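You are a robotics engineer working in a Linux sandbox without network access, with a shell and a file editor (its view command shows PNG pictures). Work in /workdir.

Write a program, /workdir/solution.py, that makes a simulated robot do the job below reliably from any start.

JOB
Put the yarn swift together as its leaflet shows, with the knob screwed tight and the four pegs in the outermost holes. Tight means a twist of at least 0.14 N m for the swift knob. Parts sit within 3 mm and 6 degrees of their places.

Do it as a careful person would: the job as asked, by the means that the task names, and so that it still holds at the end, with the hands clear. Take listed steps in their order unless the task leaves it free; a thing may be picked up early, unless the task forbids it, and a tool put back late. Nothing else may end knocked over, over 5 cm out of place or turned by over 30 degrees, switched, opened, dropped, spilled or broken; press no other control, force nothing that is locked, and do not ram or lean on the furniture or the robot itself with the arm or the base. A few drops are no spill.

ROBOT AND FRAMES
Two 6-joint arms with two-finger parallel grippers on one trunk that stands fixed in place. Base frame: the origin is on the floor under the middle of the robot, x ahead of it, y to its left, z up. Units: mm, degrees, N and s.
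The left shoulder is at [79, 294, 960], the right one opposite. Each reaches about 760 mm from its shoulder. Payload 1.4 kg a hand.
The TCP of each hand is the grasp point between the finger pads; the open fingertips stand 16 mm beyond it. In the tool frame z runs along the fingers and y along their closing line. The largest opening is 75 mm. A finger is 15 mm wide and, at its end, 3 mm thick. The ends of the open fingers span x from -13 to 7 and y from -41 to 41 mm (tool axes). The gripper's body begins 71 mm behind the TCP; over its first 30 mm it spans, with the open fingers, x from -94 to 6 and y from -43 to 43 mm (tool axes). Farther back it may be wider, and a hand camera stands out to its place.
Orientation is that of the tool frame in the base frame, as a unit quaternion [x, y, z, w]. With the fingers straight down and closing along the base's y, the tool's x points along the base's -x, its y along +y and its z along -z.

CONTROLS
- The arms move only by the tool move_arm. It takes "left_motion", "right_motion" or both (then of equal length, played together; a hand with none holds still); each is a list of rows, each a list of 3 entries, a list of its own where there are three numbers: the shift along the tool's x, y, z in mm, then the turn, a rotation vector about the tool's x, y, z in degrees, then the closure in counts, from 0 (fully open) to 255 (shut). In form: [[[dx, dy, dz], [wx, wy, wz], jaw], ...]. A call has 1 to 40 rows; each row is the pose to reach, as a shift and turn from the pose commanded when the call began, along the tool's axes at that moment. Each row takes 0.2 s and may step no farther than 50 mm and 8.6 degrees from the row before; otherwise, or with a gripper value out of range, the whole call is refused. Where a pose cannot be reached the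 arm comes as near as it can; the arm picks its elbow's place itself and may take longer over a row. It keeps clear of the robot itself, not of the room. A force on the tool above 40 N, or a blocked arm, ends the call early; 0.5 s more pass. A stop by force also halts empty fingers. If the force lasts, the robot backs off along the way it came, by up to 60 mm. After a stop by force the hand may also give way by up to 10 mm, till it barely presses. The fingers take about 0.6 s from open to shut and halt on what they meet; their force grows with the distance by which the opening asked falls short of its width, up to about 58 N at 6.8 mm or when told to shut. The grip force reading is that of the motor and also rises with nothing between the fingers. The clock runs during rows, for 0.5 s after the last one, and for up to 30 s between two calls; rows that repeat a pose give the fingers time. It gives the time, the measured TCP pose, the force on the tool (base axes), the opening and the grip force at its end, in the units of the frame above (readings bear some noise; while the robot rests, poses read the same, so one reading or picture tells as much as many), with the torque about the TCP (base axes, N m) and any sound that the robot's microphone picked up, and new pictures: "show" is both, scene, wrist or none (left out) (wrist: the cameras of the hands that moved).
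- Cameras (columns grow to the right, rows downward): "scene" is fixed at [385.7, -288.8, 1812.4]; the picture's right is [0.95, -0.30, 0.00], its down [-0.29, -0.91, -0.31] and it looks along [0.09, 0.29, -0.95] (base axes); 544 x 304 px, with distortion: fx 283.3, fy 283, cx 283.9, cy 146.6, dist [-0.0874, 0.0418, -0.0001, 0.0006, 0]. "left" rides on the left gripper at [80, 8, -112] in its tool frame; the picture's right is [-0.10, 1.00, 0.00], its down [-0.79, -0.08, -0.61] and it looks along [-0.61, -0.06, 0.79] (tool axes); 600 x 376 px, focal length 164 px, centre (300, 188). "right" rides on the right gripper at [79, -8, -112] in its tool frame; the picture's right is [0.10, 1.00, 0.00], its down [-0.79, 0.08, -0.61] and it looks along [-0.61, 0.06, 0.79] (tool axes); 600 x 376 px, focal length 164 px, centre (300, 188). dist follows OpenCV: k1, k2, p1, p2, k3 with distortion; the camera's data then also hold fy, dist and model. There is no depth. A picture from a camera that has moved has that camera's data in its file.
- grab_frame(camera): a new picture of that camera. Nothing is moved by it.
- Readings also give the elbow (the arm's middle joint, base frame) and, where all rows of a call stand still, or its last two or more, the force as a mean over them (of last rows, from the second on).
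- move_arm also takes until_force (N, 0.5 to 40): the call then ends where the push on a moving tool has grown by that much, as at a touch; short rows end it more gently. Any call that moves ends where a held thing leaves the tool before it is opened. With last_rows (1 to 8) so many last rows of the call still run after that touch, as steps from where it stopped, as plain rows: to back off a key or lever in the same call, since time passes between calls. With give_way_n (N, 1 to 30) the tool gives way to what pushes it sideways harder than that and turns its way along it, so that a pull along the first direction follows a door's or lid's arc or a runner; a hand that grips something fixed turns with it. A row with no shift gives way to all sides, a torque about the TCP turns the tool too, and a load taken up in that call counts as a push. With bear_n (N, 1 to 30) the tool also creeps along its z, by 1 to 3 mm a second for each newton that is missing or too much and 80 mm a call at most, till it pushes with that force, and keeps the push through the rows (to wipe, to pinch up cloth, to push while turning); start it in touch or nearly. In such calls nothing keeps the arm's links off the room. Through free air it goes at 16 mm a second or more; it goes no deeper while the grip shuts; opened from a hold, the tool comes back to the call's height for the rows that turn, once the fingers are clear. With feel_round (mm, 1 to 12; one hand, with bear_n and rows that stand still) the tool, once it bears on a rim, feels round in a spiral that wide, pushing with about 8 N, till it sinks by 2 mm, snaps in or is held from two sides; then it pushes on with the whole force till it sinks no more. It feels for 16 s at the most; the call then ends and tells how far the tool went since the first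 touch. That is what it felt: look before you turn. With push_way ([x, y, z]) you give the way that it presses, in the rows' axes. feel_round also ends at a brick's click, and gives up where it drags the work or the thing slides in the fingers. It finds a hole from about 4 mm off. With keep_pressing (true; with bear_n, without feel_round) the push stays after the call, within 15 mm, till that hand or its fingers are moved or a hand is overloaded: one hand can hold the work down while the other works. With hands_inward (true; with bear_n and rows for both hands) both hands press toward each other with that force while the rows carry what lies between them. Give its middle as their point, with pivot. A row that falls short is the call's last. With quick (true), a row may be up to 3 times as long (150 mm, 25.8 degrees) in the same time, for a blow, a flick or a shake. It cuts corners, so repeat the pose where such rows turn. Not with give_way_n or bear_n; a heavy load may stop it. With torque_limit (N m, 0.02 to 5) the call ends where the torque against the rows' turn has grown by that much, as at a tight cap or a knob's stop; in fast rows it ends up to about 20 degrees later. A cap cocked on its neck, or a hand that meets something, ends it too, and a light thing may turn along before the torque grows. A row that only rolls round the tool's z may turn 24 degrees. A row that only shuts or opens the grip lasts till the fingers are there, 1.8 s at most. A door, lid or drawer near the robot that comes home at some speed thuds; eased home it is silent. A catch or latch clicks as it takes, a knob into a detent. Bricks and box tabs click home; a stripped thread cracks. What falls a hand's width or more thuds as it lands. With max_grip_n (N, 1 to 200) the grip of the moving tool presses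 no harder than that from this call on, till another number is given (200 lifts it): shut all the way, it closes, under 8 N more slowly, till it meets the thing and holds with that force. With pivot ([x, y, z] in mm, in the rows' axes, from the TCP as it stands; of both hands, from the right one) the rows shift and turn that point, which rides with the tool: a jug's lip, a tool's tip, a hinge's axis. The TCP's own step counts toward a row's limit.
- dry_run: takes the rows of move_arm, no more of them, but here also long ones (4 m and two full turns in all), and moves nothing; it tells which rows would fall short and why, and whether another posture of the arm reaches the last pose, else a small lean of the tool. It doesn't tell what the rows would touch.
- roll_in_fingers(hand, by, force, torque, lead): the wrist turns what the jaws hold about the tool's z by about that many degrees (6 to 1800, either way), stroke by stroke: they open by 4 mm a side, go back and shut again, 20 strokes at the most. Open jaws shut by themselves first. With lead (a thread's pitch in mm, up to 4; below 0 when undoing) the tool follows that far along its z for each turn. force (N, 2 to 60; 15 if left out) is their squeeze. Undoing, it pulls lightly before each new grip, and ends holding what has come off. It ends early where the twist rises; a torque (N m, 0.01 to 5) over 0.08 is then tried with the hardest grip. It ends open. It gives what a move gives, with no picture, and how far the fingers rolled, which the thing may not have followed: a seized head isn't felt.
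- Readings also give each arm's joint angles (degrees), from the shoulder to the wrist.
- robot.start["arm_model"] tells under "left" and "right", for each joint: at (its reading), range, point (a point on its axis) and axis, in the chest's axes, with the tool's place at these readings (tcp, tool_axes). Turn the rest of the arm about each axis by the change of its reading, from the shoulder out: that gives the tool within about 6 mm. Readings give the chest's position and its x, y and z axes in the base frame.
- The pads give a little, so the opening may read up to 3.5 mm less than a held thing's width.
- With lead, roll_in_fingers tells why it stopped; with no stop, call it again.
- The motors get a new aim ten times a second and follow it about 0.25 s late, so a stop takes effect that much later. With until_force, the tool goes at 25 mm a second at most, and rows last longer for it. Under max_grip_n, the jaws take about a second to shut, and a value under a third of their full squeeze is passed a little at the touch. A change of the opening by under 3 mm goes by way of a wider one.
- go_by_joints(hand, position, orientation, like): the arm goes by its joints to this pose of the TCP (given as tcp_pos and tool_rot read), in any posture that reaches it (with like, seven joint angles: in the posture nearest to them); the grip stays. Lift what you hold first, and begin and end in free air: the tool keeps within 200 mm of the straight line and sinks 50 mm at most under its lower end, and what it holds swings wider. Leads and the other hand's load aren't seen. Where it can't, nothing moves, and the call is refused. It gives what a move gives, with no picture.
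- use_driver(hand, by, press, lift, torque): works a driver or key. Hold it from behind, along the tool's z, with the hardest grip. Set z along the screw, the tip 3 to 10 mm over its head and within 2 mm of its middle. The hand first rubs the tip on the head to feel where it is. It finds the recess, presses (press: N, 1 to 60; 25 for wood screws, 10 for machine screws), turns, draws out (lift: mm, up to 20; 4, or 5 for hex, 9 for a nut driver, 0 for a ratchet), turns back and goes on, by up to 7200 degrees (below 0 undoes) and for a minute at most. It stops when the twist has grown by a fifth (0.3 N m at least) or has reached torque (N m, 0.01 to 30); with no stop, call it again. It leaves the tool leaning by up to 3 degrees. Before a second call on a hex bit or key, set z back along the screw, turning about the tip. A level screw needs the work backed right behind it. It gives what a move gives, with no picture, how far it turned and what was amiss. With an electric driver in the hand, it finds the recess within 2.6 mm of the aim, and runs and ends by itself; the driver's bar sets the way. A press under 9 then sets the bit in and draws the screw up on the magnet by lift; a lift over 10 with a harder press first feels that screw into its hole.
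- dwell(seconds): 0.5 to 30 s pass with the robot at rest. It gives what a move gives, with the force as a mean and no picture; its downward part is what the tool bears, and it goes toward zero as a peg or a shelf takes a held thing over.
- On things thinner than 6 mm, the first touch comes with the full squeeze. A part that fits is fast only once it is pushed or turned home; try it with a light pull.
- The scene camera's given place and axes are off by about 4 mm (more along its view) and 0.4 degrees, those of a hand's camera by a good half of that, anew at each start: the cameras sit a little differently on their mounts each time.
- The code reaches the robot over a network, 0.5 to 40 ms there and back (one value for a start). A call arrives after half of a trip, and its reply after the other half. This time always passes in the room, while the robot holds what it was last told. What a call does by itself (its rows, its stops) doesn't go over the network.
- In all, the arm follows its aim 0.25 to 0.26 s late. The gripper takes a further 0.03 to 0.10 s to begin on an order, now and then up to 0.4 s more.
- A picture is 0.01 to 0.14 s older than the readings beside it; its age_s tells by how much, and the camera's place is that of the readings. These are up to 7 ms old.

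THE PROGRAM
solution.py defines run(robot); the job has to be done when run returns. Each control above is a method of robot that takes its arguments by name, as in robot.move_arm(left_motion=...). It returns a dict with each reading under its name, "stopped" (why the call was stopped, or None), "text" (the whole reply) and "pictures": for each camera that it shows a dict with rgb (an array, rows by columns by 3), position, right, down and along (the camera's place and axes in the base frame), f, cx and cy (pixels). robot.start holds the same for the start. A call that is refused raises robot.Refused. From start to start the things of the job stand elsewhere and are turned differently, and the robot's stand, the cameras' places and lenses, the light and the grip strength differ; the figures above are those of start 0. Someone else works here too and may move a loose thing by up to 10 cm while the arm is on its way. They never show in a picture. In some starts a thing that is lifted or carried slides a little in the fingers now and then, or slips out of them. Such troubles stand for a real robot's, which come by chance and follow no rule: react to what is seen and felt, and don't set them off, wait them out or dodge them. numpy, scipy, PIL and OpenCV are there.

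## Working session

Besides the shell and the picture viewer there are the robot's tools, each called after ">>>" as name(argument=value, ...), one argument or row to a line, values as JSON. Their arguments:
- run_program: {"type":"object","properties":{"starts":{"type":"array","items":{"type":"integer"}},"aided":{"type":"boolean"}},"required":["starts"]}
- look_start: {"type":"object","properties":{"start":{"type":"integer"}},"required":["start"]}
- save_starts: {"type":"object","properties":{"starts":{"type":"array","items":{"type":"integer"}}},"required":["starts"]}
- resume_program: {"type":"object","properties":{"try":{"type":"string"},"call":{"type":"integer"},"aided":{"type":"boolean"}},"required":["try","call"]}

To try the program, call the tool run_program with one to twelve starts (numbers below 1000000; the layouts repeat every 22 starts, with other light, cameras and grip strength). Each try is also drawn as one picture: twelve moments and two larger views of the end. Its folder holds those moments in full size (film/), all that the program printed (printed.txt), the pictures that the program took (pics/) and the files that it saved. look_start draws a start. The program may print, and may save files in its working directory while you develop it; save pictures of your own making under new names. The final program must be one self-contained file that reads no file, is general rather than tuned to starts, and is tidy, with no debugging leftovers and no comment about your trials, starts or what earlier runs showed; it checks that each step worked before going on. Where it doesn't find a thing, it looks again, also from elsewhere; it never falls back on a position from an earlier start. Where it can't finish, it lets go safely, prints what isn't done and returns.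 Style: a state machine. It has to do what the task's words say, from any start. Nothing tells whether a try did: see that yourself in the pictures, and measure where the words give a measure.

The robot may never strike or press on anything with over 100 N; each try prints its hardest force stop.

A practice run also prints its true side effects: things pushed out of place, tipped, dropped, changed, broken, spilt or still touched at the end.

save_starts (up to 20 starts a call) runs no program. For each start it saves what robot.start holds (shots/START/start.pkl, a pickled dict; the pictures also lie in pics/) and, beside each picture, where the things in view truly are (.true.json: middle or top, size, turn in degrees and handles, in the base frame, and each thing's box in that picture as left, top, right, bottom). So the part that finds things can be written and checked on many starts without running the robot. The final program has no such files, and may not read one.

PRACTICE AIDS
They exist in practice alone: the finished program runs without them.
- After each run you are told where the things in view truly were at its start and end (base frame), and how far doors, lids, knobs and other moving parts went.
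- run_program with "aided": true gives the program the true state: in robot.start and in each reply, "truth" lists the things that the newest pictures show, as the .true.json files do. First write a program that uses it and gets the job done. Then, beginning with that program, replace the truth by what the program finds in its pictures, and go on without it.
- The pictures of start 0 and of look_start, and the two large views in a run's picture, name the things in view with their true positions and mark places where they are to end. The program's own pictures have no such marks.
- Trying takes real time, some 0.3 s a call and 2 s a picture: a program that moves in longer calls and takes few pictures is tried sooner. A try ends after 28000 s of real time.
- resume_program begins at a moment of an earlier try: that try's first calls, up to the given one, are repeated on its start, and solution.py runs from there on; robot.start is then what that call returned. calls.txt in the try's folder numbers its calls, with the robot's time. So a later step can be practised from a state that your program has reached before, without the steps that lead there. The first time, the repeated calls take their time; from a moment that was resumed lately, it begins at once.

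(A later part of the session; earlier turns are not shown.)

```bash
cd /workdir && ls && wc -l src/*.py dev/*.py && cat src/10_math.py src/20_shapes.py
```

```text
dev
pics
runs
shots
solution.py
src
start0
v
   121 src/10_math.py
   177 src/20_shapes.py
   212 src/30_vision.py
   340 src/40_hand.py
   178 src/50_bench.py
   211 src/60_find.py
   238 src/70_skills.py
    12 dev/e1.py
    42 dev/e2.py
    25 dev/e3.py
    31 dev/e4.py
    12 dev/f1.py
    20 dev/f2.py
    22 dev/f3.py
    13 dev/f4.py
    22 dev/fake.py
   104 dev/head.py
    18 dev/leaf.py
   123 dev/lib0.py
    37 dev/log.py
    12 dev/ov.py
     1 dev/p0.py
     6 dev/p_follow.py
     6 dev/p_frames.py
     6 dev/p_s340.py
     8 dev/p_save.py
     7 dev/p_wide.py
    12 dev/rp.py
    15 dev/show.py
    14 dev/t1.py
    21 dev/t10.py
    13 dev/t11.py
    13 dev/t12.py
    23 dev/t13.py
    15 dev/t14.py
    25 dev/t15.py
    16 dev/t16.py
    18 dev/t17.py
    15 dev/t18.py
    18 dev/t19.py
    16 dev/t2.py
     9 dev/t20.py
    15 dev/t21.py
    25 dev/t22.py
    20 dev/t23.py
    17 dev/t3.py
    52 dev/t4.py
    38 dev/t5.py
    12 dev/t6.py
    29 dev/t7.py
    30 dev/t8.py
    60 dev/t9.py
    12 dev/tracer.py
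   239 dev/vis0.py
    39 dev/x1.py
     6 dev/x10.py
    32 dev/x11.py
    29 dev/x12.py
    30 dev/x13.py
    16 dev/x14.py
    28 dev/x15.py
    14 dev/x16.py
    16 dev/x17.py
    19 dev/x2.py
    16 dev/x3.py
     8 dev/x4.py
    23 dev/x5.py
    27 dev/x6.py
    20 dev/x7.py
    35 dev/x8.py
    30 dev/x9.py
  3184 total
"""Puts a yarn swift together as its leaflet shows.

The joints are soft and their readings lie, so all places are measured with the hand cameras:
each picture is matched against the edges of the known parts, which corrects both the places of
the parts and an error model of the arm. Units are mm and degrees; poses are 4 x 4 matrices in a
world frame that is tied to the parts board.
"""
import itertools

import cv2
import numpy as np
from scipy.spatial.transform import Rotation

X, Y, Z = np.eye(3)
inv, norm = np.linalg.inv, np.linalg.norm


class Trouble(Exception):
    """A step did not work out."""


class Stopped(Trouble):
    """The robot ended a move early."""


# ---------------------------------------------------------------------------------------- poses

def unit(v):
    return v / (norm(v, axis=-1, keepdims=True) + 1e-12)


def rot(v):
    """Rotation matrices of rotation vectors."""
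    v = np.asarray(v, float)
    return Rotation.from_rotvec(v.reshape(-1, 3), degrees=True).as_matrix().reshape(v.shape + (3,))


def spin(axis, angle):
    return rot(np.multiply.outer(angle, axis))


def pose(R=np.eye(3), p=(0, 0, 0)):
    T = np.zeros(np.broadcast_shapes(np.shape(R)[:-2], np.shape(p)[:-1]) + (4, 4))
    T[..., :3, :3], T[..., :3, 3], T[..., 3, 3] = R, p, 1
    return T


def shift(p):
    return pose(p=p)


def twist(x):
    """The pose of a shift and a rotation vector."""
    x = np.asarray(x, float)
    return pose(rot(x[..., 3:]), x[..., :3])


def untwist(T):
    return np.concatenate([T[..., :3, 3], Rotation.from_matrix(T[..., :3, :3]).as_rotvec(degrees=True)], -1)


def about(point, R):
    """The motion that turns by R round a point."""
    return shift(point) @ pose(R) @ shift(-np.asarray(point))


def apply(T, points):
    moved = np.atleast_2d(points) @ T[..., :3, :3].swapaxes(-1, -2) + T[..., None, :3, 3]
    return moved[..., 0, :] if np.ndim(points) == 1 else moved


def frame(axes, origin):
    return pose(Rotation.from_matrix(np.transpose(axes)).as_matrix(), origin)


def between(A, B, shares):
    """Poses on the straight way from A to B."""
    return A @ twist(np.multiply.outer(shares, untwist(inv(A) @ B)))


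def above(T, height):
    return shift(np.multiply.outer(height, Z)) @ T


def eased(length, speed):
    """Shares of a way, one a row, that begin and end slowly."""
    n = int(length / speed * 1.5) + 2
    return .5 - .5 * np.cos(np.pi * np.arange(1, n + 1) / n)


def bearing(v):
    return np.degrees(np.arctan2(v[..., 1], v[..., 0]))


def wrap(angle, period=360):
    return (angle + period / 2) % period - period / 2


def lean(T):
    return np.degrees(np.arccos(np.clip(T[2, 2], -1, 1)))


def upright(T):
    """The pose T without its lean."""
    return pose(spin(Z, bearing(T[:3, 0])), T[:3, 3])


def aim(heading, pitch, roll=0.):
    """Tool axes with the fingers down, then leant toward the heading by pitch, and sideways by roll."""
    return spin(Z, heading) @ spin(-Y, pitch) @ np.diag([-1., 1., -1.]) @ spin(X, roll)


def grid(*axes):
    return np.array(list(itertools.product(*axes)), float)


def root(cov):
    values, vectors = np.linalg.eigh(cov)
    return vectors * np.sqrt(np.maximum(values, 0))


# ---------------------------------------------------------------------------------------- parts

TABLE_TOP, BOARD_TOP = 740., 749.
BOARD_HALF = np.array([400.1, 149.8])
BOLT_TIP = 82.
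PIN = 16.
OUTER_HOLE = 200.
WEIGHTS = dict(foot=.9, spacer=.25, lower=1.4, upper=1.4)

UNKNOWN, BLUE, BIRCH, BEECH, WALNUT, NYLON, BLACK, STEEL, HOLE = range(9)
COLOURS = np.array([[128, 128, 128], [105, 128, 142], [190, 168, 122], [180, 142, 90], [125, 85, 62],
                    [215, 212, 200], [50, 50, 52], [128, 128, 128], [60, 40, 22]], float)


class Shape:
    """Boxes and upright cylinders, with the edges that a camera sees of them."""

    def __init__(self, length, width, height):
        self.length, self.width, self.height = length, width, height
        self.boxes, self.rounds, self.holes, self.edges = [], [], [], []

    @staticmethod
    def segment(a, b, step=4.):
        a, b = np.array(a, float), np.array(b, float)
        n = max(3, round(norm(b - a) / step))
        return a + np.outer(np.arange(n) + .5, b - a) / n, np.tile((b - a) / n, (n, 1))

    def ring(self, x, z, radius, n):
        out = spin(Z, np.arange(n) * 360 / n)
        self.edges.append((out[:, :, 0] * radius + (x, 0, z), out[:, :, 1] * 2 * np.pi * radius / n))

    def prism(self, outline, half):
        for (x0, z0), (x1, z1) in zip(outline, outline[1:] + outline[:1]):
            self.edges += [self.segment((x0, y, z0), (x1, y, z1)) for y in (-half, half)]
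            self.edges.append(self.segment((x0, -half, z0), (x0, half, z0)))

    def hole(self, x, z, radius):
        self.holes.append((x, z, radius))
        self.ring(x, z, radius, 14)

    def round(self, radius, low, high, material, rims=()):
        self.rounds.append((radius, low, high, material))
        for z in rims:
            self.ring(0, z, radius, 28)

    def outline(self, eye):
        """Points and tangents of all edges, with the flanks of the cylinders as seen from the eye."""
        edges = list(self.edges)
        for radius, low, high, _ in self.rounds:
            half = np.degrees(np.arccos(radius / max(norm(eye[:2]), radius)))
            for foot in spin(Z, bearing(eye) + np.array([-half, half]))[:, :, 0] * radius:
                edges.append(self.segment(foot + Z * low, foot + Z * high, 3.))
        return np.vstack([p for p, _ in edges]), np.vstack([t for _, t in edges])

    def cast(self, eye, rays):
        """For each ray: how far it goes, the material that it meets and whether that faces up."""
        depth, material, top = np.full(len(rays), np.inf), np.zeros(len(rays), int), np.zeros(len(rays), bool)
        with np.errstate(all='ignore'):
            spans = []
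            for low, high, stuff in self.boxes:
                a, b = (low - eye) / rays, (high - eye) / rays
                near = np.minimum(a, b)
                spans.append((near.max(1), np.maximum(a, b).min(1), near[:, 2], stuff))
            square, middle = (rays[:, :2] ** 2).sum(1), -rays[:, :2] @ eye[:2]
            for radius, low, high, stuff in self.rounds:
                half = np.sqrt(middle ** 2 - square * (eye[:2] @ eye[:2] - radius ** 2))
                a, b = (low - eye[2]) / rays[:, 2], (high - eye[2]) / rays[:, 2]
                cap = np.minimum(a, b)
                spans.append((np.maximum((middle - half) / square, cap),
                              np.minimum((middle + half) / square, np.maximum(a, b)), cap, stuff))
            for enter, leave, cap, stuff in spans:
                hit = (enter < leave) & (enter > 0) & (enter < depth)
                depth[hit], material[hit], top[hit] = enter[hit], stuff, (enter == cap)[hit]
            met = eye + rays * depth[:, None]
            for x, z, radius in self.holes:
                through = eye + rays * ((z - eye[2]) / rays[:, 2:])
                material[top & (abs(met[:, 2] - z) < 1.5) & (np.hypot(through[:, 0] - x, through[:, 1]) < radius)] = HOLE
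        return depth, material, top

    def distance(self, points):
        gaps = [abs(points - np.add(low, high) / 2) - np.subtract(high, low) / 2 for low, high, _ in self.boxes]
        gaps += [np.stack([norm(points[..., :2], axis=-1) - radius,
                           abs(points[..., 2] - (low + high) / 2) - (high - low) / 2], -1)
                 for radius, low, high, _ in self.rounds]
        return np.min([norm(np.maximum(g, 0), axis=-1) + np.minimum(g.max(-1), 0) for g in gaps], 0)

    def hull(self):
        """Points that stand for the shape when it is carried past other things."""
        half = self.width / 2
        if self.boxes:
            return grid(np.linspace(-.5, .5, self.length // 14) * self.length, (-half, half), (0, self.height))
        around = spin(Z, np.arange(0, 360, 60))[:, :, 0] * half
        return np.vstack([around + Z * z for z in np.linspace(0, self.height, 2 + self.height // 25)])


def notched_bar(length, width, height, notch, notch_up, material, holes):
    shape = Shape(length, width, height)
    end, side, gap, low, high, middle = length / 2 - .1, width / 2 - .1, notch / 2 + .1, .85, height - .3, height / 2
    whole, cut = (low, high) if notch_up else (high, low)
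    shape.prism([(-end, whole), (end, whole), (end, cut), (gap, cut), (gap, middle), (-gap, middle), (-gap, cut),
                 (-end, cut)], side)
    shape.boxes += [((-end, -side, low), (-gap, side, high), material), ((gap, -side, low), (end, side, high), material),
                    ((-gap - 1, -side, min(whole, middle)), (gap + 1, side, max(whole, middle)), material)]
    for x, radius in holes:
        shape.hole(x, middle if notch_up and x == 0 else high, radius)
    return shape


def disc(radius, height, below, above, bore, material):
    """A short cylinder whose rounded rims show `below` and `above` mm inside its faces."""
    shape = Shape(2 * radius, 2 * radius, height)
    shape.round(radius, below, height - above, material, (below, height - above))
    if bore:
        shape.hole(0, height, bore)
    return shape


def make_shapes():
    holes = [(0, 4.1)] + [(x * side, 3.85) for x in (120, 160, OUTER_HOLE) for side in (-1, 1)]
    base = notched_bar(220, 36, 20, 36.7, True, WALNUT, [])
    base.round(3.3, 10, BOLT_TIP, STEEL)
    peg = Shape(13.7, 13.7, 126)
    peg.round(3.8, 0, PIN, WALNUT)
    peg.round(6.85, PIN, 110, WALNUT, (PIN,))
    peg.round(8.5, 115, 121, WALNUT)
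    rack = Shape(200, 32, 20)
    rack.prism([(-100.2, 0), (100.2, 0), (100.2, 20.1), (-100.2, 20.1)], 16.1)
    rack.boxes.append(((-100.2, -16.1, 0), (100.2, 16.1, 20.1), BIRCH))
    board = Shape(800, 300, 0)
    corners = np.c_[BOARD_HALF * [(-1, -1), (1, -1), (1, 1), (-1, 1)], np.zeros(4)]
    board.edges += [Shape.segment(a, b, 6.) for a, b in zip(corners, np.roll(corners, 1, 0))]
    board.boxes += [(corners[0] - Z * .2, corners[2], BLUE), (corners[0] - Z * 9, corners[2] - Z * .2, BIRCH),
                    (corners[0] - (16, 16, 12), corners[2] + (16, 16, -9), BIRCH)]
    return dict(board=board, rack=rack, base=base, peg=peg,
                foot=notched_bar(220, 36, 20, 36.7, False, WALNUT, [(0, 4.4)]),
                lower=notched_bar(440, 30, 18, 30.6, True, BEECH, holes),
                upper=notched_bar(440, 30, 18, 30.6, False, BEECH, holes),
                spacer=disc(18., 22, 1.46, .35, 4.1, NYLON),
                washer=disc(13.85, 12, 1., .3, 4.25, WALNUT),
                knob=disc(15.2, 20, 1., 2.2, 0, BLACK))


SHAPES = make_shapes()


class Node:
    """A pose relative to a parent, with its uncertainty and the correction of a fit under way."""

    def __init__(self, T, parent=None, sigma=0., kind=None):
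        self.T, self.parent, self.kind = T, parent, kind
        self.cov = np.diag(np.square(sigma) * np.ones(6))
        self.fix = np.zeros(6)

    @property
    def shape(self):
        return SHAPES[self.kind]

    def world(self):
        local = self.T @ twist(self.fix) if self.fix.any() else self.T
        return local if self.parent is None else self.parent.world() @ local

    def lineage(self):
        return [self] + (self.parent.lineage() if self.parent else [])

    def doubt(self, sigma, axes=None):
        """Add uncertainty, given in the node's own axes or in those of a world pose."""
        T = np.eye(4) if axes is None else inv(self.world()) @ axes
        R = T[:3, :3]
        spread = np.block([[R, np.radians(np.cross(T[:3, 3], R.T).T)], [np.zeros((3, 3)), R]]) * sigma
        self.cov = self.cov + spread @ spread.T

    def put(self, T, parent, sigma):
        """Place the node at the world pose T, to ride on the parent from now on."""
        self.T, self.parent = T if parent is None else inv(parent.world()) @ T, parent
        self.cov = np.diag(np.square(sigma) * np.ones(6))
```

```bash
cd /workdir && cat src/30_vision.py
```

```text
# --------------------------------------------------------------------------------------- vision

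TINTS = np.array([[1 / 3, 1 / 3, 1 / 3], [1, 0, -1], [-.5, 1, -.5]], np.float32).T
SCATTER = np.vstack([np.zeros(6), np.random.default_rng(0).normal(size=(1500, 6))])


def tints(rgb):
    """Log brightness and two log colour ratios; their differences don't depend on the light."""
    return np.log(np.maximum(rgb, 0) + 6) @ TINTS


def sample(image, uv):
    return cv2.remap(image, uv.astype(np.float32), None, cv2.INTER_CUBIC, borderMode=cv2.BORDER_REPLICATE)


def select(edges, which):
    return {key: value[which] for key, value in edges.items()}


class View:
    """One picture, taken from the pose of a node."""

    def __init__(self, picture, node):
        self.node, self.f, self.centre = node, picture['f'], np.array([picture['cx'] - .5, picture['cy'] - .5])
        rgb = picture['rgb']
        if picture.get('dist') is not None:
            lens, plain = (np.array([[self.f, 0, self.centre[0]], [0, f, self.centre[1]], [0, 0, 1]])
                           for f in (picture.get('fy', self.f), self.f))
            rgb = cv2.undistort(rgb, lens, np.array(picture['dist'], float), None, plain)
        self.rgb = rgb.astype(np.float32)
        self.soft = cv2.GaussianBlur(self.rgb, (0, 0), .7)
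        self.hidden = np.ones(rgb.shape[:2], np.uint8)
        self.hidden[3:-3, 3:-3] = 0

    def project(self, points):
        seen = apply(inv(self.node.world()), points)
        return seen[..., :2] / np.maximum(seen[..., 2:], 1.) * self.f + self.centre, seen

    def pixels(self, uv):
        rows, columns = self.hidden.shape
        return (uv[..., 1] + .5).clip(0, rows - 1).astype(int), (uv[..., 0] + .5).clip(0, columns - 1).astype(int)

    def shows(self, uv, hulls=()):
        """Whether these pixels are neither left out nor behind one of the hulls."""
        hidden = self.hidden.copy()
        for points in hulls:
            self.hide(points, hidden)
        return hidden[self.pixels(uv)] == 0

    def hide(self, points, mask=None):
        """Leave out what lies behind the convex hull of these points."""
        uv, seen = self.project(points)
        if (seen[:, 2] > 1).any():
            hull = cv2.convexHull(np.round(uv[seen[:, 2] > 1].clip(-9000, 9000)).astype(np.int32))
            cv2.polylines(cv2.fillConvexPoly(self.hidden if mask is None else mask, hull, 1), [hull], True, 1, 3)

    def cast(self, things, uv):
        camera = self.node.world()
        rays = unit(np.c_[(uv - self.centre) / self.f, np.ones(len(uv))] @ camera[:3, :3].T)
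        depth, material, top = np.full(len(uv), np.inf), np.zeros(len(uv), int), np.ones(len(uv), bool)
        for thing in things:
            into = inv(thing.world())
            d, m, t = thing.shape.cast(apply(into, camera[:3, 3]), rays @ into[:3, :3].T)
            hit = d < depth
            depth[hit], material[hit], top[hit] = d[hit], m[hit], t[hit]
        return depth, material, top

    def facing(self, points, tangents):
        """Pixels of edge points, the normals there and the length that each stands for."""
        uv, seen = self.project(points)
        along = (self.project(points + tangents * .01)[0] - uv) * 100
        return uv, unit(along[:, ::-1] * (-1, 1)), norm(along, axis=1) * (seen[:, 2] > 25)

    def edges(self, things, of=None):
        """The edges that the picture should show, with the change of tint expected across each."""
        eye, parts = self.node.world()[:3, 3], []
        for index, thing in enumerate(things):
            if of is None or thing in of:
                T = thing.world()
                points, tangents = thing.shape.outline(apply(inv(T), eye))
                parts.append((apply(T, points), tangents @ T[:3, :3].T, np.full(len(points), index)))
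        points, tangents, owner = (np.concatenate(column) for column in zip(*parts))
        uv, normal, span = self.facing(points, tangents)
        e = dict(point=points, uv=uv, normal=normal, owner=owner, weight=np.minimum(span / 4, 1))
        e = select(e, (span > 0) & self.shows(uv))
        e = select(e, self.cast(things, e['uv'])[0] > norm(e['point'] - eye, axis=1) - 1.)
        beside = e['uv'] + np.multiply.outer([-.8, .8, -2.2, 2.2], e['normal'])
        material, top = (a.reshape(4, -1) for a in self.cast(things, beside.reshape(-1, 2))[1:])
        tint = np.log(COLOURS[material] * np.where(top | (material == HOLE), 1, .75)[..., None]) @ TINTS
        e['expect'] = (tint[1] - tint[0]) * ~np.isin(material[:2], (UNKNOWN, STEEL)).any(0)[:, None]
        alone = ((material[:2] == material[2:]) & (top[:2] == top[2:])).all(0)
        e['weight'] *= np.where(alone, 1, .25) * np.where(material[0] != material[1], 1, .25 * (top[0] != top[1]))
        return select(e, e['weight'] > 0)

    def measure(self, e, reach):
        """Offsets and scores of the three likeliest edges within reach of each expected one."""
        steps = np.arange(-reach - 2, reach + 2.01, .5)
        uv = e['uv'][:, None] + steps[:, None] * e['normal'][:, None]
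        along = e['normal'][:, None, ::-1] * (-1, 1)
        profile = sum(sample(self.soft, uv + k * along) for k in (-1, 0, 1)) / 3
        slope = norm(profile[:, 2:] - profile[:, :-2], axis=2)
        before, here, after = slope[:, 2:-4], slope[:, 3:-3], slope[:, 4:-2]
        tint = tints(profile)
        change = tint[:, 8:] - tint[:, :-8]
        size, wanted = norm(change, axis=2), norm(e['expect'], axis=1)[:, None]
        alike = np.einsum('nsk,nk->ns', unit(change), unit(e['expect']))
        score = np.where(wanted > 0, np.clip(2 * alike - .6, 0, 1) * np.minimum(size / np.maximum(.6 * wanted, .15), 1),
                         np.minimum(2 * size, .6))
        score *= (here >= before) * (here > after) * np.clip((here - 2) / 6, 0, 1)
        score *= self.shows(uv[:, 2:-6]) * self.shows(uv[:, 6:-2])
        score *= np.sqrt(here / (cv2.dilate(here, np.ones((1, 11))) + 1e-6))
        offset = steps[4:-4] + np.clip(.25 * (before - after) / np.minimum(before - 2 * here + after, -1e-6), -.5, .5)
        best = np.argsort(-score, axis=1)[:, :3]
        return np.take_along_axis(offset, best, 1), np.take_along_axis(score, best, 1)

    def agreement(self, e, points, blur):
        """How well the picture bears out the edges e at each of several sets of points."""
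        tint = cv2.GaussianBlur(tints(self.rgb), (0, 0), blur)
        slope = np.dstack([cv2.Sobel(tint, -1, 1, 0), cv2.Sobel(tint, -1, 0, 1)]) * blur * .47
        slope[self.hidden > 0] = 0
        probe = unit(e['expect']) / np.maximum(norm(e['expect'], axis=1), .3)[:, None]
        probe = np.hstack([probe * e['normal'][:, :1], probe * e['normal'][:, 1:]])
        found = np.einsum('knc,nc->kn', slope[self.pixels(self.project(points)[0])], probe)
        return np.tanh(found) @ e['weight'] / (e['weight'].sum() + 1e-6)


def align(view, things, node):
    """Search the node's uncertainty coarsely for the pose that suits the picture best."""
    carries_camera = node in view.node.lineage()
    moved = [thing for thing in things if (node in thing.lineage()) != carries_camera]
    spread, unspread = root(node.cov), np.linalg.pinv(node.cov, 1e-9)
    for scale, blur in ((1.3, 3.), (.5, 2.), (.2, 1.3)):
        e = view.edges(things, moved)
        telling = np.flatnonzero(e['weight'] * norm(e['expect'], axis=1) > .05)
        if len(telling) < 6:
            return
        e = select(e, telling[::1 + len(telling) // 250])
        fixes = node.fix + scale * SCATTER @ spread.T
        now = node.world()
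        motions = now @ inv(twist(node.fix)) @ twist(fixes) @ inv(now)
        score = view.agreement(e, apply(inv(motions) if carries_camera else motions, e['point']), blur)
        node.fix = fixes[np.argmax(score - .003 * ((fixes @ unspread) * fixes).sum(1))]


class Fit:
    """The corrections of all uncertain nodes, or only of some, that lay the things' edges on those seen."""

    def __init__(self, views, things, reaches=(5, 3, 2), *only):
        self.views, self.things, self.only = views, things, only or None
        lineages = (item.lineage() for item in things + [view.node for view in views])
        self.nodes = [node for node in only or dict.fromkeys(itertools.chain(*lineages)) if node.cov.any()]
        self.roots = [root(node.cov) for node in self.nodes]
        self.x = np.concatenate([np.linalg.pinv(r, 1e-5) @ node.fix for r, node in zip(self.roots, self.nodes)])
        self.information = np.eye(len(self.x))
        self.seen, self.matched = np.zeros((2, len(things)))
        for reach in reaches:
            self.improve(reach)
        for node in self.nodes:
            node.fix = np.zeros(6)

    def rates(self, view, e):
        """How far each edge moves across itself in the picture, for each unknown."""
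        seen = view.project(e['point'])[1]
        pull = np.c_[e['normal'], -(e['normal'] * seen[:, :2]).sum(1) / seen[:, 2]] * view.f / seen[:, 2:]
        pull = pull @ view.node.world()[:3, :3].T
        columns = []
        for node, spread in zip(self.nodes, self.roots):
            T = node.world()
            sign = np.array([node in t.lineage() for t in self.things], float)[e['owner']] - (node in view.node.lineage())
            moment = np.radians(np.cross(e['point'] - T[:3, 3], pull))
            columns.append(np.c_[pull @ T[:3, :3], moment @ T[:3, :3]] @ spread * sign[:, None])
        return np.hstack(columns)

    def improve(self, reach):
        found = [(view, view.edges(self.things, self.only)) for view in self.views]
        found = [(self.rates(view, e), *view.measure(e, reach), e['weight'], e['owner'])
                 for view, e in found if len(e['uv'])]
        if not found:
            return
        rates, offsets, scores, weight, owner = (np.concatenate(column) for column in zip(*found))
        step, rows = np.zeros(len(self.x)), np.arange(len(rates))
        for width in np.geomspace(reach * .8, max(.5, reach * .2), 7):
            trust = scores / (1 + ((offsets - (rates @ step)[:, None]) / width) ** 2) ** 2
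            chosen = rows, trust.argmax(1)
            gain = trust[chosen] * weight / max(width, .7) ** 2
            self.information = rates.T @ (rates * gain[:, None]) + np.eye(len(step))
            step = np.linalg.solve(self.information, rates.T @ (gain * offsets[chosen]) - self.x)
        self.x += step
        for node, spread, x in zip(self.nodes, self.roots, self.x.reshape(-1, 6)):
            node.fix = spread @ x
        good = (abs(offsets[chosen] - rates @ step) < 1) & (scores[chosen] > .25)
        self.seen, self.matched = (np.bincount(owner, w, len(self.things)) for w in (weight, weight * good))

    def shown(self, *things):
        """How much edge of these things the pictures should show, in pieces of four pixels."""
        return sum(self.seen[self.things.index(thing)] for thing in things)

    def match(self, *things):
        """The share of that edge which was found."""
        return sum(self.matched[self.things.index(thing)] for thing in things) / (self.shown(*things) + 1e-6)

    def corrected(self, node):
        i = self.nodes.index(node)
        return node.T @ twist(self.roots[i] @ self.x[6 * i:6 * i + 6])

    def keep(self):
        cov = inv(self.information)
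        for i, (node, spread) in enumerate(zip(self.nodes, self.roots)):
            node.T = self.corrected(node)
            node.cov = spread @ cov[6 * i:6 * i + 6, 6 * i:6 * i + 6] @ spread.T
```

```bash
cd /workdir && cat src/40_hand.py
```

```text
# ----------------------------------------------------------------------------------------- arms

class Kinematics:
    """The arm as its readings describe it."""

    JOINTS = [0, 1, 3, 4, 5, 6]

    def __init__(self, start, side):
        model, chest = start['arm_model'][side], frame(start['chest axes'], start['chest position'])
        self.at, self.limits, points, axes = (np.array(model[key], float)[self.JOINTS]
                                              for key in ('at', 'range', 'point', 'axis'))
        self.points, self.axes = apply(chest, points), unit(axes @ chest[:3, :3].T)
        self.tool = chest @ frame(model['tool_axes'], model['tcp'])
        self.outward = np.cross(self.axes[1], Z)
        self.wrist = self.points[4] + self.axes[4] * ((self.points[5] - self.points[4]) @ self.axes[4])
        upper, fore = self.flat(np.diff(self.points[1:4], axis=0))
        self.length, self.straight = abs(upper) + abs(fore), self.at[2] + np.angle(fore / upper, True)

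    def flat(self, v):
        """Vectors in the plane of the arm, as complex numbers."""
        return v @ self.outward + 1j * v[..., 2]

    def links(self, q):
        R = rot(self.axes * (q - self.at)[..., None])
        turns = pose(R, self.points - (R @ self.points[..., None])[..., 0])
        return np.stack(list(itertools.accumulate(np.moveaxis(turns, -3, 0), np.matmul)), -3)

    def forward(self, q):
        return self.links(q)[..., -1, :, :] @ self.tool

    def screws(self, q):
        """The joints' axes and the motion of the TCP for a radian of each."""
        links = self.links(q)
        axes = (links[..., :3, :3] @ self.axes[..., None])[..., 0]
        points = (links[..., :3, :3] @ self.points[..., None])[..., 0] + links[..., :3, 3]
        return axes, np.cross(axes, (links[..., -1:, :, :] @ self.tool)[..., :3, 3] - points)

    def inverse(self, T):
        """Joint angles with the elbow up, and the mm of reach left."""
        def angle(a, b, axis):
            return np.degrees(np.arctan2(np.cross(a, b) @ axis, b @ a))

        p, flat = self.points, self.flat
        wrist = apply(T @ inv(self.tool), self.wrist) - p[0]
        turn = wrap(bearing(wrist) - bearing(self.outward))
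        back = spin(-Z, turn)
        wrist, R = (back @ wrist[..., None])[..., 0] + p[0], back @ T[..., :3, :3]
        pitch = np.angle(flat(R[..., 2]) / flat(self.tool[:3, 2]))
        target = flat(wrist - p[1]) - flat(self.wrist - p[3]) * np.exp(1j * pitch)
        upper, fore = flat(p[2] - p[1]), flat(p[3] - p[2])
        a, b, c = abs(upper), abs(fore), abs(target)
        rise = np.angle(target) + np.arccos(np.clip((a * a + c * c - b * b) / (2 * a * c), -1, 1))
        shoulder = np.angle(upper) - rise
        elbow = np.angle(fore) - np.angle(target - a * np.exp(1j * rise)) - shoulder
        R = spin(self.axes[1], np.degrees(pitch)) @ R
        sway = angle(self.tool[:3, 2], R[..., 2], self.axes[4])
        roll = angle(self.tool[:3, 0], (spin(-self.axes[4], sway) @ R)[..., 0], self.axes[5])
        q = self.at + np.stack([turn * self.axes[0, 2], *np.degrees([shoulder, elbow, -pitch - shoulder - elbow]),
                                sway, roll], -1)
        q[..., 5] = wrap(q[..., 5])
        return q, a + b - c


class Calibration:
    """A Kalman filter for the difference between where the tool is read and where it is.

    Each joint has an offset, a scale error, play and a sag under load. The joints' errors also hold
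    a shift of the tool that about cancels what the offsets do to its place. The arm's foot and the
    tool are each a little off, and a last term takes up what holds only near the present posture.
    """

    JOINTS, SHIFT, FOOT, TOOL, LOCAL = slice(27), slice(24, 27), slice(27, 33), slice(33, 39), slice(39, 45)
    SIGMA = np.r_[np.c_[(.5, 1.2, 1.2, 3.5, 3, 3), [.4] * 6, (.2, .1, .1, .1, .1, .1), [.4] * 6].ravel(),
                  4, 4, 4, 6, 6, 4, .6, 1.2, .7, 1, 1, 1, .3, .3, .3, .8, .8, .8, .15, .15, .15]
    MIDDLE = np.array([0, 30, 75, 70, 90, 0])

    def __init__(self, kinematics):
        self.kinematics = kinematics
        spread = np.diag(self.SIGMA)
        spread[self.SHIFT, :24:4] = -np.radians(kinematics.screws(self.MIDDLE)[1].T) * self.SIGMA[:24:4]
        self.prior = spread @ spread.T
        self.x, self.cov = np.zeros(len(self.SIGMA)), self.prior

    def terms(self, q, lag):
        """The error of each joint for a unit of each unknown."""
        axes, motions = self.kinematics.screws(q)
        own = np.stack(np.broadcast_arrays(1., (q - self.MIDDLE) / 57, np.tanh(lag / .2), -motions[..., 2] / 300), -1)
        shifts = np.degrees(inv(np.concatenate([motions, axes], -1))[..., :3, :].swapaxes(-1, -2))
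        return np.concatenate([(np.eye(6)[:, :, None] * own[..., None, :, :]).reshape(q.shape + (24,)), shifts], -1)

    def offsets(self, q, lag):
        return self.terms(q, lag) @ self.x[self.JOINTS]

    def ends(self):
        origin = shift(self.kinematics.points[0])
        return origin @ twist(self.x[self.FOOT]) @ inv(origin), twist(self.x[self.TOOL] + self.x[self.LOCAL])

    def forward(self, true_q):
        foot, tool = self.ends()
        return foot @ self.kinematics.forward(true_q) @ tool

    def reading(self, true_q, lag=0., rounds=4):
        """What the joints read at these true angles, and the mm of reach that the shift uses up there."""
        straight = self.kinematics.straight
        q = np.maximum(true_q - self.x[:24:4], (-360, -360, 45, -360, 20, -360))
        for _ in range(rounds):
            terms = self.terms(q, lag)
            shifted = terms[..., self.SHIFT] @ self.x[self.SHIFT]
            plain, bend = true_q - terms[..., :24] @ self.x[:24], q[..., 2] - straight
            strength, wanted = shifted[..., 2] * bend, plain[..., 2] - straight
            bend = np.maximum((wanted + np.sqrt(np.maximum(wanted ** 2 - 4 * strength, 0))) / 2, 5)
            extra = strength / bend - shifted[..., 2]
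            q = plain - shifted - np.multiply.outer(extra, (0, -.5, 1, -.5, 0, 0))
        return q, np.maximum(strength, 0) * np.radians(1) ** 2 * self.kinematics.length / 2

    def inverse(self, T):
        """True joint angles for world poses, and the room left: mm of reach or degrees to a limit."""
        foot, tool = self.ends()
        q, reach = self.kinematics.inverse(inv(foot) @ T @ inv(tool))
        read, used = self.reading(q, rounds=2)
        low, high = self.kinematics.limits.T
        return q, np.minimum(reach - used, 2 * np.minimum(np.minimum(q, read) - low, high - np.maximum(q, read)).min(-1))

    def rates(self, q, lag):
        """The tool's motion, in its own axes, for each unknown."""
        true_q = q + self.offsets(q, lag)
        T = self.kinematics.forward(true_q)
        axes, motions = self.kinematics.screws(true_q)
        axes, motions = np.vstack([axes, np.zeros((3, 3)), np.eye(3)]), np.radians(motions)
        motions = np.vstack([motions, np.eye(3), np.radians(np.cross(np.eye(3), T[:3, 3] - self.kinematics.points[0]))])
        screws = np.c_[motions @ T[:3, :3], axes @ T[:3, :3]].T
        return np.c_[screws[:, :6] @ self.terms(q, lag), screws[:, 6:], np.eye(6), np.eye(6)]

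    def moved(self, degrees):
        fade = np.ones(len(self.x))
        fade[self.LOCAL] = np.exp(-degrees / 25 - .02)
        self.x *= fade
        self.cov = self.cov * np.outer(fade, fade) + np.diag((1 - fade ** 2 + 2e-5) * self.SIGMA ** 2)

    def learn(self, q, lag, T, cov):
        """Take over a tool pose T, known to within cov, that a fit has made of this filter's own guess."""
        for _ in range(3):
            rates = self.rates(q, lag)
            guess = rates @ self.cov @ rates.T
            gain = self.cov @ rates.T @ inv(guess)
            self.x += gain @ untwist(inv(self.forward(q + self.offsets(q, lag))) @ T)
        self.cov = self.cov - gain @ (guess - cov) @ gain.T


OPEN = 74.9
FINGERTIP = np.array([7., 0., 16.4])
MOUNTS = dict(left=(79.56, 7.84, -111.79, -28.44, -31.37, 91.79), right=(79.49, -7.8, -111.35, -30.58, -27.72, 81.09))
FINGER_OUTLINE = np.array([[11., 20.57, -61.85], [7.42, 23.96, -54.83], [6.63, 7.24, -12.75], [6.93, 1.6, 16.42],
                           [-1.26, -.07, 15.44], [-14.67, -.02, 3.84], [-50.98, 2.07, -39.08]])
FINGER_SECTIONS = [(16, -2, 3), (8, -11, 3.5), (0, -18, 5), (-13, -29, 7.5), (-27, -41, 13), (-40, -52, 18), (-55, -75, 24)]
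FINGER = np.vstack([grid(np.linspace(far, 7, 3), (0, thick), (z,)) for z, far, thick in FINGER_SECTIONS])


def on_both_fingers(points, width):
    return [(points + Y * width / 2) * (1, side, 1) for side in (-1, 1)]


def gripper_balls(width):
    """Centres and radii of balls that stand for the fingers, the body, the wrist and the camera."""
    body = grid(np.linspace(-88, 2, 6), np.linspace(-1, 1, 7) * (37 + width / 4), (-68, -92))
    rest = [(-44, 0, -120, 34), (-44, 0, -166, 38), (82, 0, -114, 24), (50, 0, -122, 10), (25, 0, -128, 10)]
    fingers = np.vstack(on_both_fingers(FINGER, width))
    return np.vstack([np.c_[fingers, np.zeros(len(fingers))], np.c_[body, np.full(len(body), 8)], rest])


class FingerView(View):
    """A picture in which the outline of the open fingers is looked for, in the tool's frame."""

    def edges(self, things, of=None):
        parts = [(points, tangents * side) for side, outline in zip((-1, 1), on_both_fingers(FINGER_OUTLINE, OPEN))
                 for points, tangents in map(Shape.segment, outline, outline[1:])]
        points, tangents = (np.vstack(column) for column in zip(*parts))
        uv, normal, _ = self.facing(points, tangents)
        return dict(point=points, uv=uv, normal=normal, owner=np.zeros(len(uv), int), weight=np.ones(len(uv)),
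                    expect=np.tile(X * .6, (len(uv), 1)))


class Hand:
    """One arm with its gripper and camera, moved in the world frame."""

    FRICTION = np.array([[-.2, -1., -.45, -.35, -.38, -.33], [.25, .62, .35, .33, .48, .33]])
    STIFFNESS = np.array([1400, 1400, 1400, 350, 250, 250])

    def __init__(self, robot, side):
        self.robot, self.side = robot, side
        self.kinematics = Kinematics(robot.start, side)
        self.calibration = Calibration(self.kinematics)
        self.node = Node(np.eye(4))
        self.mount = Node(twist(MOUNTS[side]), None, (2.2, 2.2, 2.2, .25, .25, .25))
        self.finger_views = [FingerView(robot.start['pictures'][side], self.mount)]
        self.command = self.q = self.joints_of(robot.start)
        self.jaw, self.load, self.adrift, self.strain = 0, None, False, np.zeros(6)
        self.read(robot.start)

    @property
    def T(self):
        return self.node.T

    @property
    def lag(self):
        return self.command - self.q

    @property
    def true_q(self):
        return self.q + self.calibration.offsets(self.q, self.lag)

    def joints_of(self, reply):
        R = Rotation.from_quat(reply[self.side + '_tool_rot']).as_matrix()
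        return self.kinematics.inverse(pose(R, reply[self.side + '_tcp_pos']))[0]

    def read(self, reply):
        last, self.q = self.q, self.joints_of(reply)
        self.width = reply[self.side + '_width']
        self.force, self.torque = (np.array(reply[self.side + key]) for key in ('_wrist_force', '_torque'))
        self.predict(norm(self.q - last))

    def predict(self, degrees_moved):
        self.calibration.moved(degrees_moved)
        self.node.T = self.calibration.forward(self.true_q)
        rates = self.calibration.rates(self.q, self.lag)
        self.node.cov = rates @ self.calibration.cov @ rates.T

    def unsettle(self):
        """Trust the calibration less."""
        self.calibration.cov = self.calibration.cov + .05 * self.calibration.prior
        self.predict(0.)

    def limbs(self):
        """Sets of points whose hulls hold the arm's links."""
        links, cube = self.kinematics.links(self.true_q), grid(*[(-1, 1)] * 3)
        joints = [apply(link, point) for link, point in zip(links, self.kinematics.points[:5])]
        balls = gripper_balls(OPEN)
        gripper = apply(self.T, (balls[:, None, :3] + (balls[:, None, 3:] + 8) * cube).reshape(-1, 3))
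        return [np.vstack([a + 48 * cube, b + 48 * cube]) for a, b in zip(joints, joints[1:])] + [gripper]

    def measure_mount(self, picture):
        """Find where the camera sits, from the open fingers in its pictures."""
        self.finger_views.append(FingerView(picture, self.mount))
        fingers = [Node(np.eye(4))]
        align(self.finger_views[-1], fingers, self.mount)
        fit = Fit(self.finger_views, fingers, (3, 2))
        if fit.match(*fingers) > .4:
            fit.keep()
            self.finger_views = None

    def view(self):
        """A new picture from the hand's camera, with the gripper left out."""
        picture = self.robot.grab_frame(camera=self.side)['pictures'][self.side]
        self.predict(0.)
        if self.finger_views and self.width > OPEN - 1:
            self.measure_mount(picture)
        view = View(picture, Node(self.mount.T, self.node))
        for part in (FINGER[:24], FINGER[18:]):
            for finger in on_both_fingers(part, self.width):
                view.hide(apply(self.T, finger))
        slides = max(52, self.width / 2 + 25)
        for block in (((-60, 11), (-slides, slides), (-58, -66)), ((-60, 0), (-47, 47), (-66, -105)),
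                      ((-60, -12), (-33, 33), (-95, -170))):
            view.hide(apply(self.T, grid(*block)))
        return view

    def learn(self):
        self.calibration.learn(self.q, self.lag, self.node.T, self.node.cov)

    def send(self, commands, jaws, **options):
        """Play joint commands, one a row; raises Stopped if the robot stops on the way."""
        rows, last_jaw, way = [], self.jaw, np.vstack([self.command, commands])
        tools, errors = self.kinematics.forward(way), self.calibration.offsets(way, 0.)
        for last, command, jaw, step, change in zip(way, commands, jaws, untwist(inv(tools[:-1]) @ tools[1:]),
                                                    np.diff(errors, axis=0)):
            n = int(max(norm(step[:3]) / 44, norm(step[3:]) / 7.8, abs(change).max() / .9)) + 1
            rows += [(last + (command - last) * k / n, jaw if k == n else last_jaw) for k in range(1, n + 1)]
            last_jaw = jaw
        for first in range(0, len(rows), 40):
            part, jaws = zip(*rows[first:first + 40])
            steps = untwist(inv(self.kinematics.forward(self.command)) @ self.kinematics.forward(np.array(part)))
            motion = [[step[:3].tolist(), step[3:].tolist(), int(jaw)] for step, jaw in zip(steps, jaws)]
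            reply = self.robot.move_arm(**{self.side + '_motion': motion}, **options)
            self.command, self.jaw = part[-1], jaws[-1]
            if reply['stopped']:
                self.command, self.adrift = self.joints_of(reply), True
            self.read(reply)
            if reply['stopped']:
                raise Stopped(f"the {self.side} arm stopped: {reply['stopped']}")

    def lead(self, path):
        """Commands for a path of true joint angles, each ahead by what friction will hold the joint back."""
        weight = WEIGHTS.get(self.load.kind, 0) if self.load else 0
        sags = weight * self.kinematics.screws(path)[1][..., 2] / self.STIFFNESS
        held_back, lags = np.clip(self.lag - self.strain - sags[0], *self.FRICTION * 1.8), []
        for step, sag in zip(np.diff(np.vstack([self.true_q, path]), axis=0), sags):
            change = np.where(step > 0, self.FRICTION[1], self.FRICTION[0]) - held_back
            held_back = held_back + change * np.minimum(abs(step) / np.where(change * step > 0, .3, 1.), 1)
            lags.append(sag + held_back)
        return self.calibration.reading(path, np.array(lags))[0] + lags

    def follow(self, path, jaw=None, push=(0, 0, 0), at=None, **options):
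        """Go along a path of true joint angles, with the soft joints strained so as to push with a force (N)."""
        axes, motions = self.kinematics.screws(path)
        moment = np.zeros(3) if at is None else np.cross(at - self.T[:3, 3], push)
        strain = (motions @ push + axes @ moment) / self.STIFFNESS
        commands, jaws = self.lead(path) + strain, np.broadcast_to(self.jaw if jaw is None else jaw, len(path))
        self.strain = strain[-1]
        self.send([*commands, commands[-1]], [*jaws, jaws[-1]], **options)

    def trace(self, tools, wait=0, **options):
        """Go through poses, one a row, after some rows in which only the fingers move."""
        path = self.calibration.inverse(tools)[0]
        self.follow(np.vstack([np.tile(self.true_q, (wait, 1)), path]), **options)

    def line(self, goal, speed=12., **options):
        """Go straight to a pose, by at most `speed` mm a row."""
        step = untwist(inv(self.T) @ goal)
        shares = eased(max(norm(step[:3]), 4 * norm(step[3:])), speed)
        path, room = self.calibration.inverse(between(self.T, goal, shares))
        if room[-1] < 1 or room.min() < min(room[0], 1) - 1:
            raise Trouble(f'the {self.side} arm cannot reach that far')
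        self.follow(path, **options)

    def grip(self, width, force=200., rows=4):
        self.send([self.command] * rows, [jaw_for(width)] * rows, max_grip_n=force)

    def anchor(self):
        """After a stop the commanded pose is unknown: name it anew. Only in free air."""
        T = self.kinematics.forward(self.q)
        reply = self.robot.go_by_joints(hand=self.side, position=T[:3, 3].tolist(),
                                        orientation=Rotation.from_matrix(T[:3, :3]).as_quat().tolist())
        self.command, self.adrift = self.q, False
        self.read(reply)


def jaw_for(width):
    return round(float(np.interp(width, (0, 16, 31.2, 46, OPEN), (255, 200, 150, 100, 0))))
```

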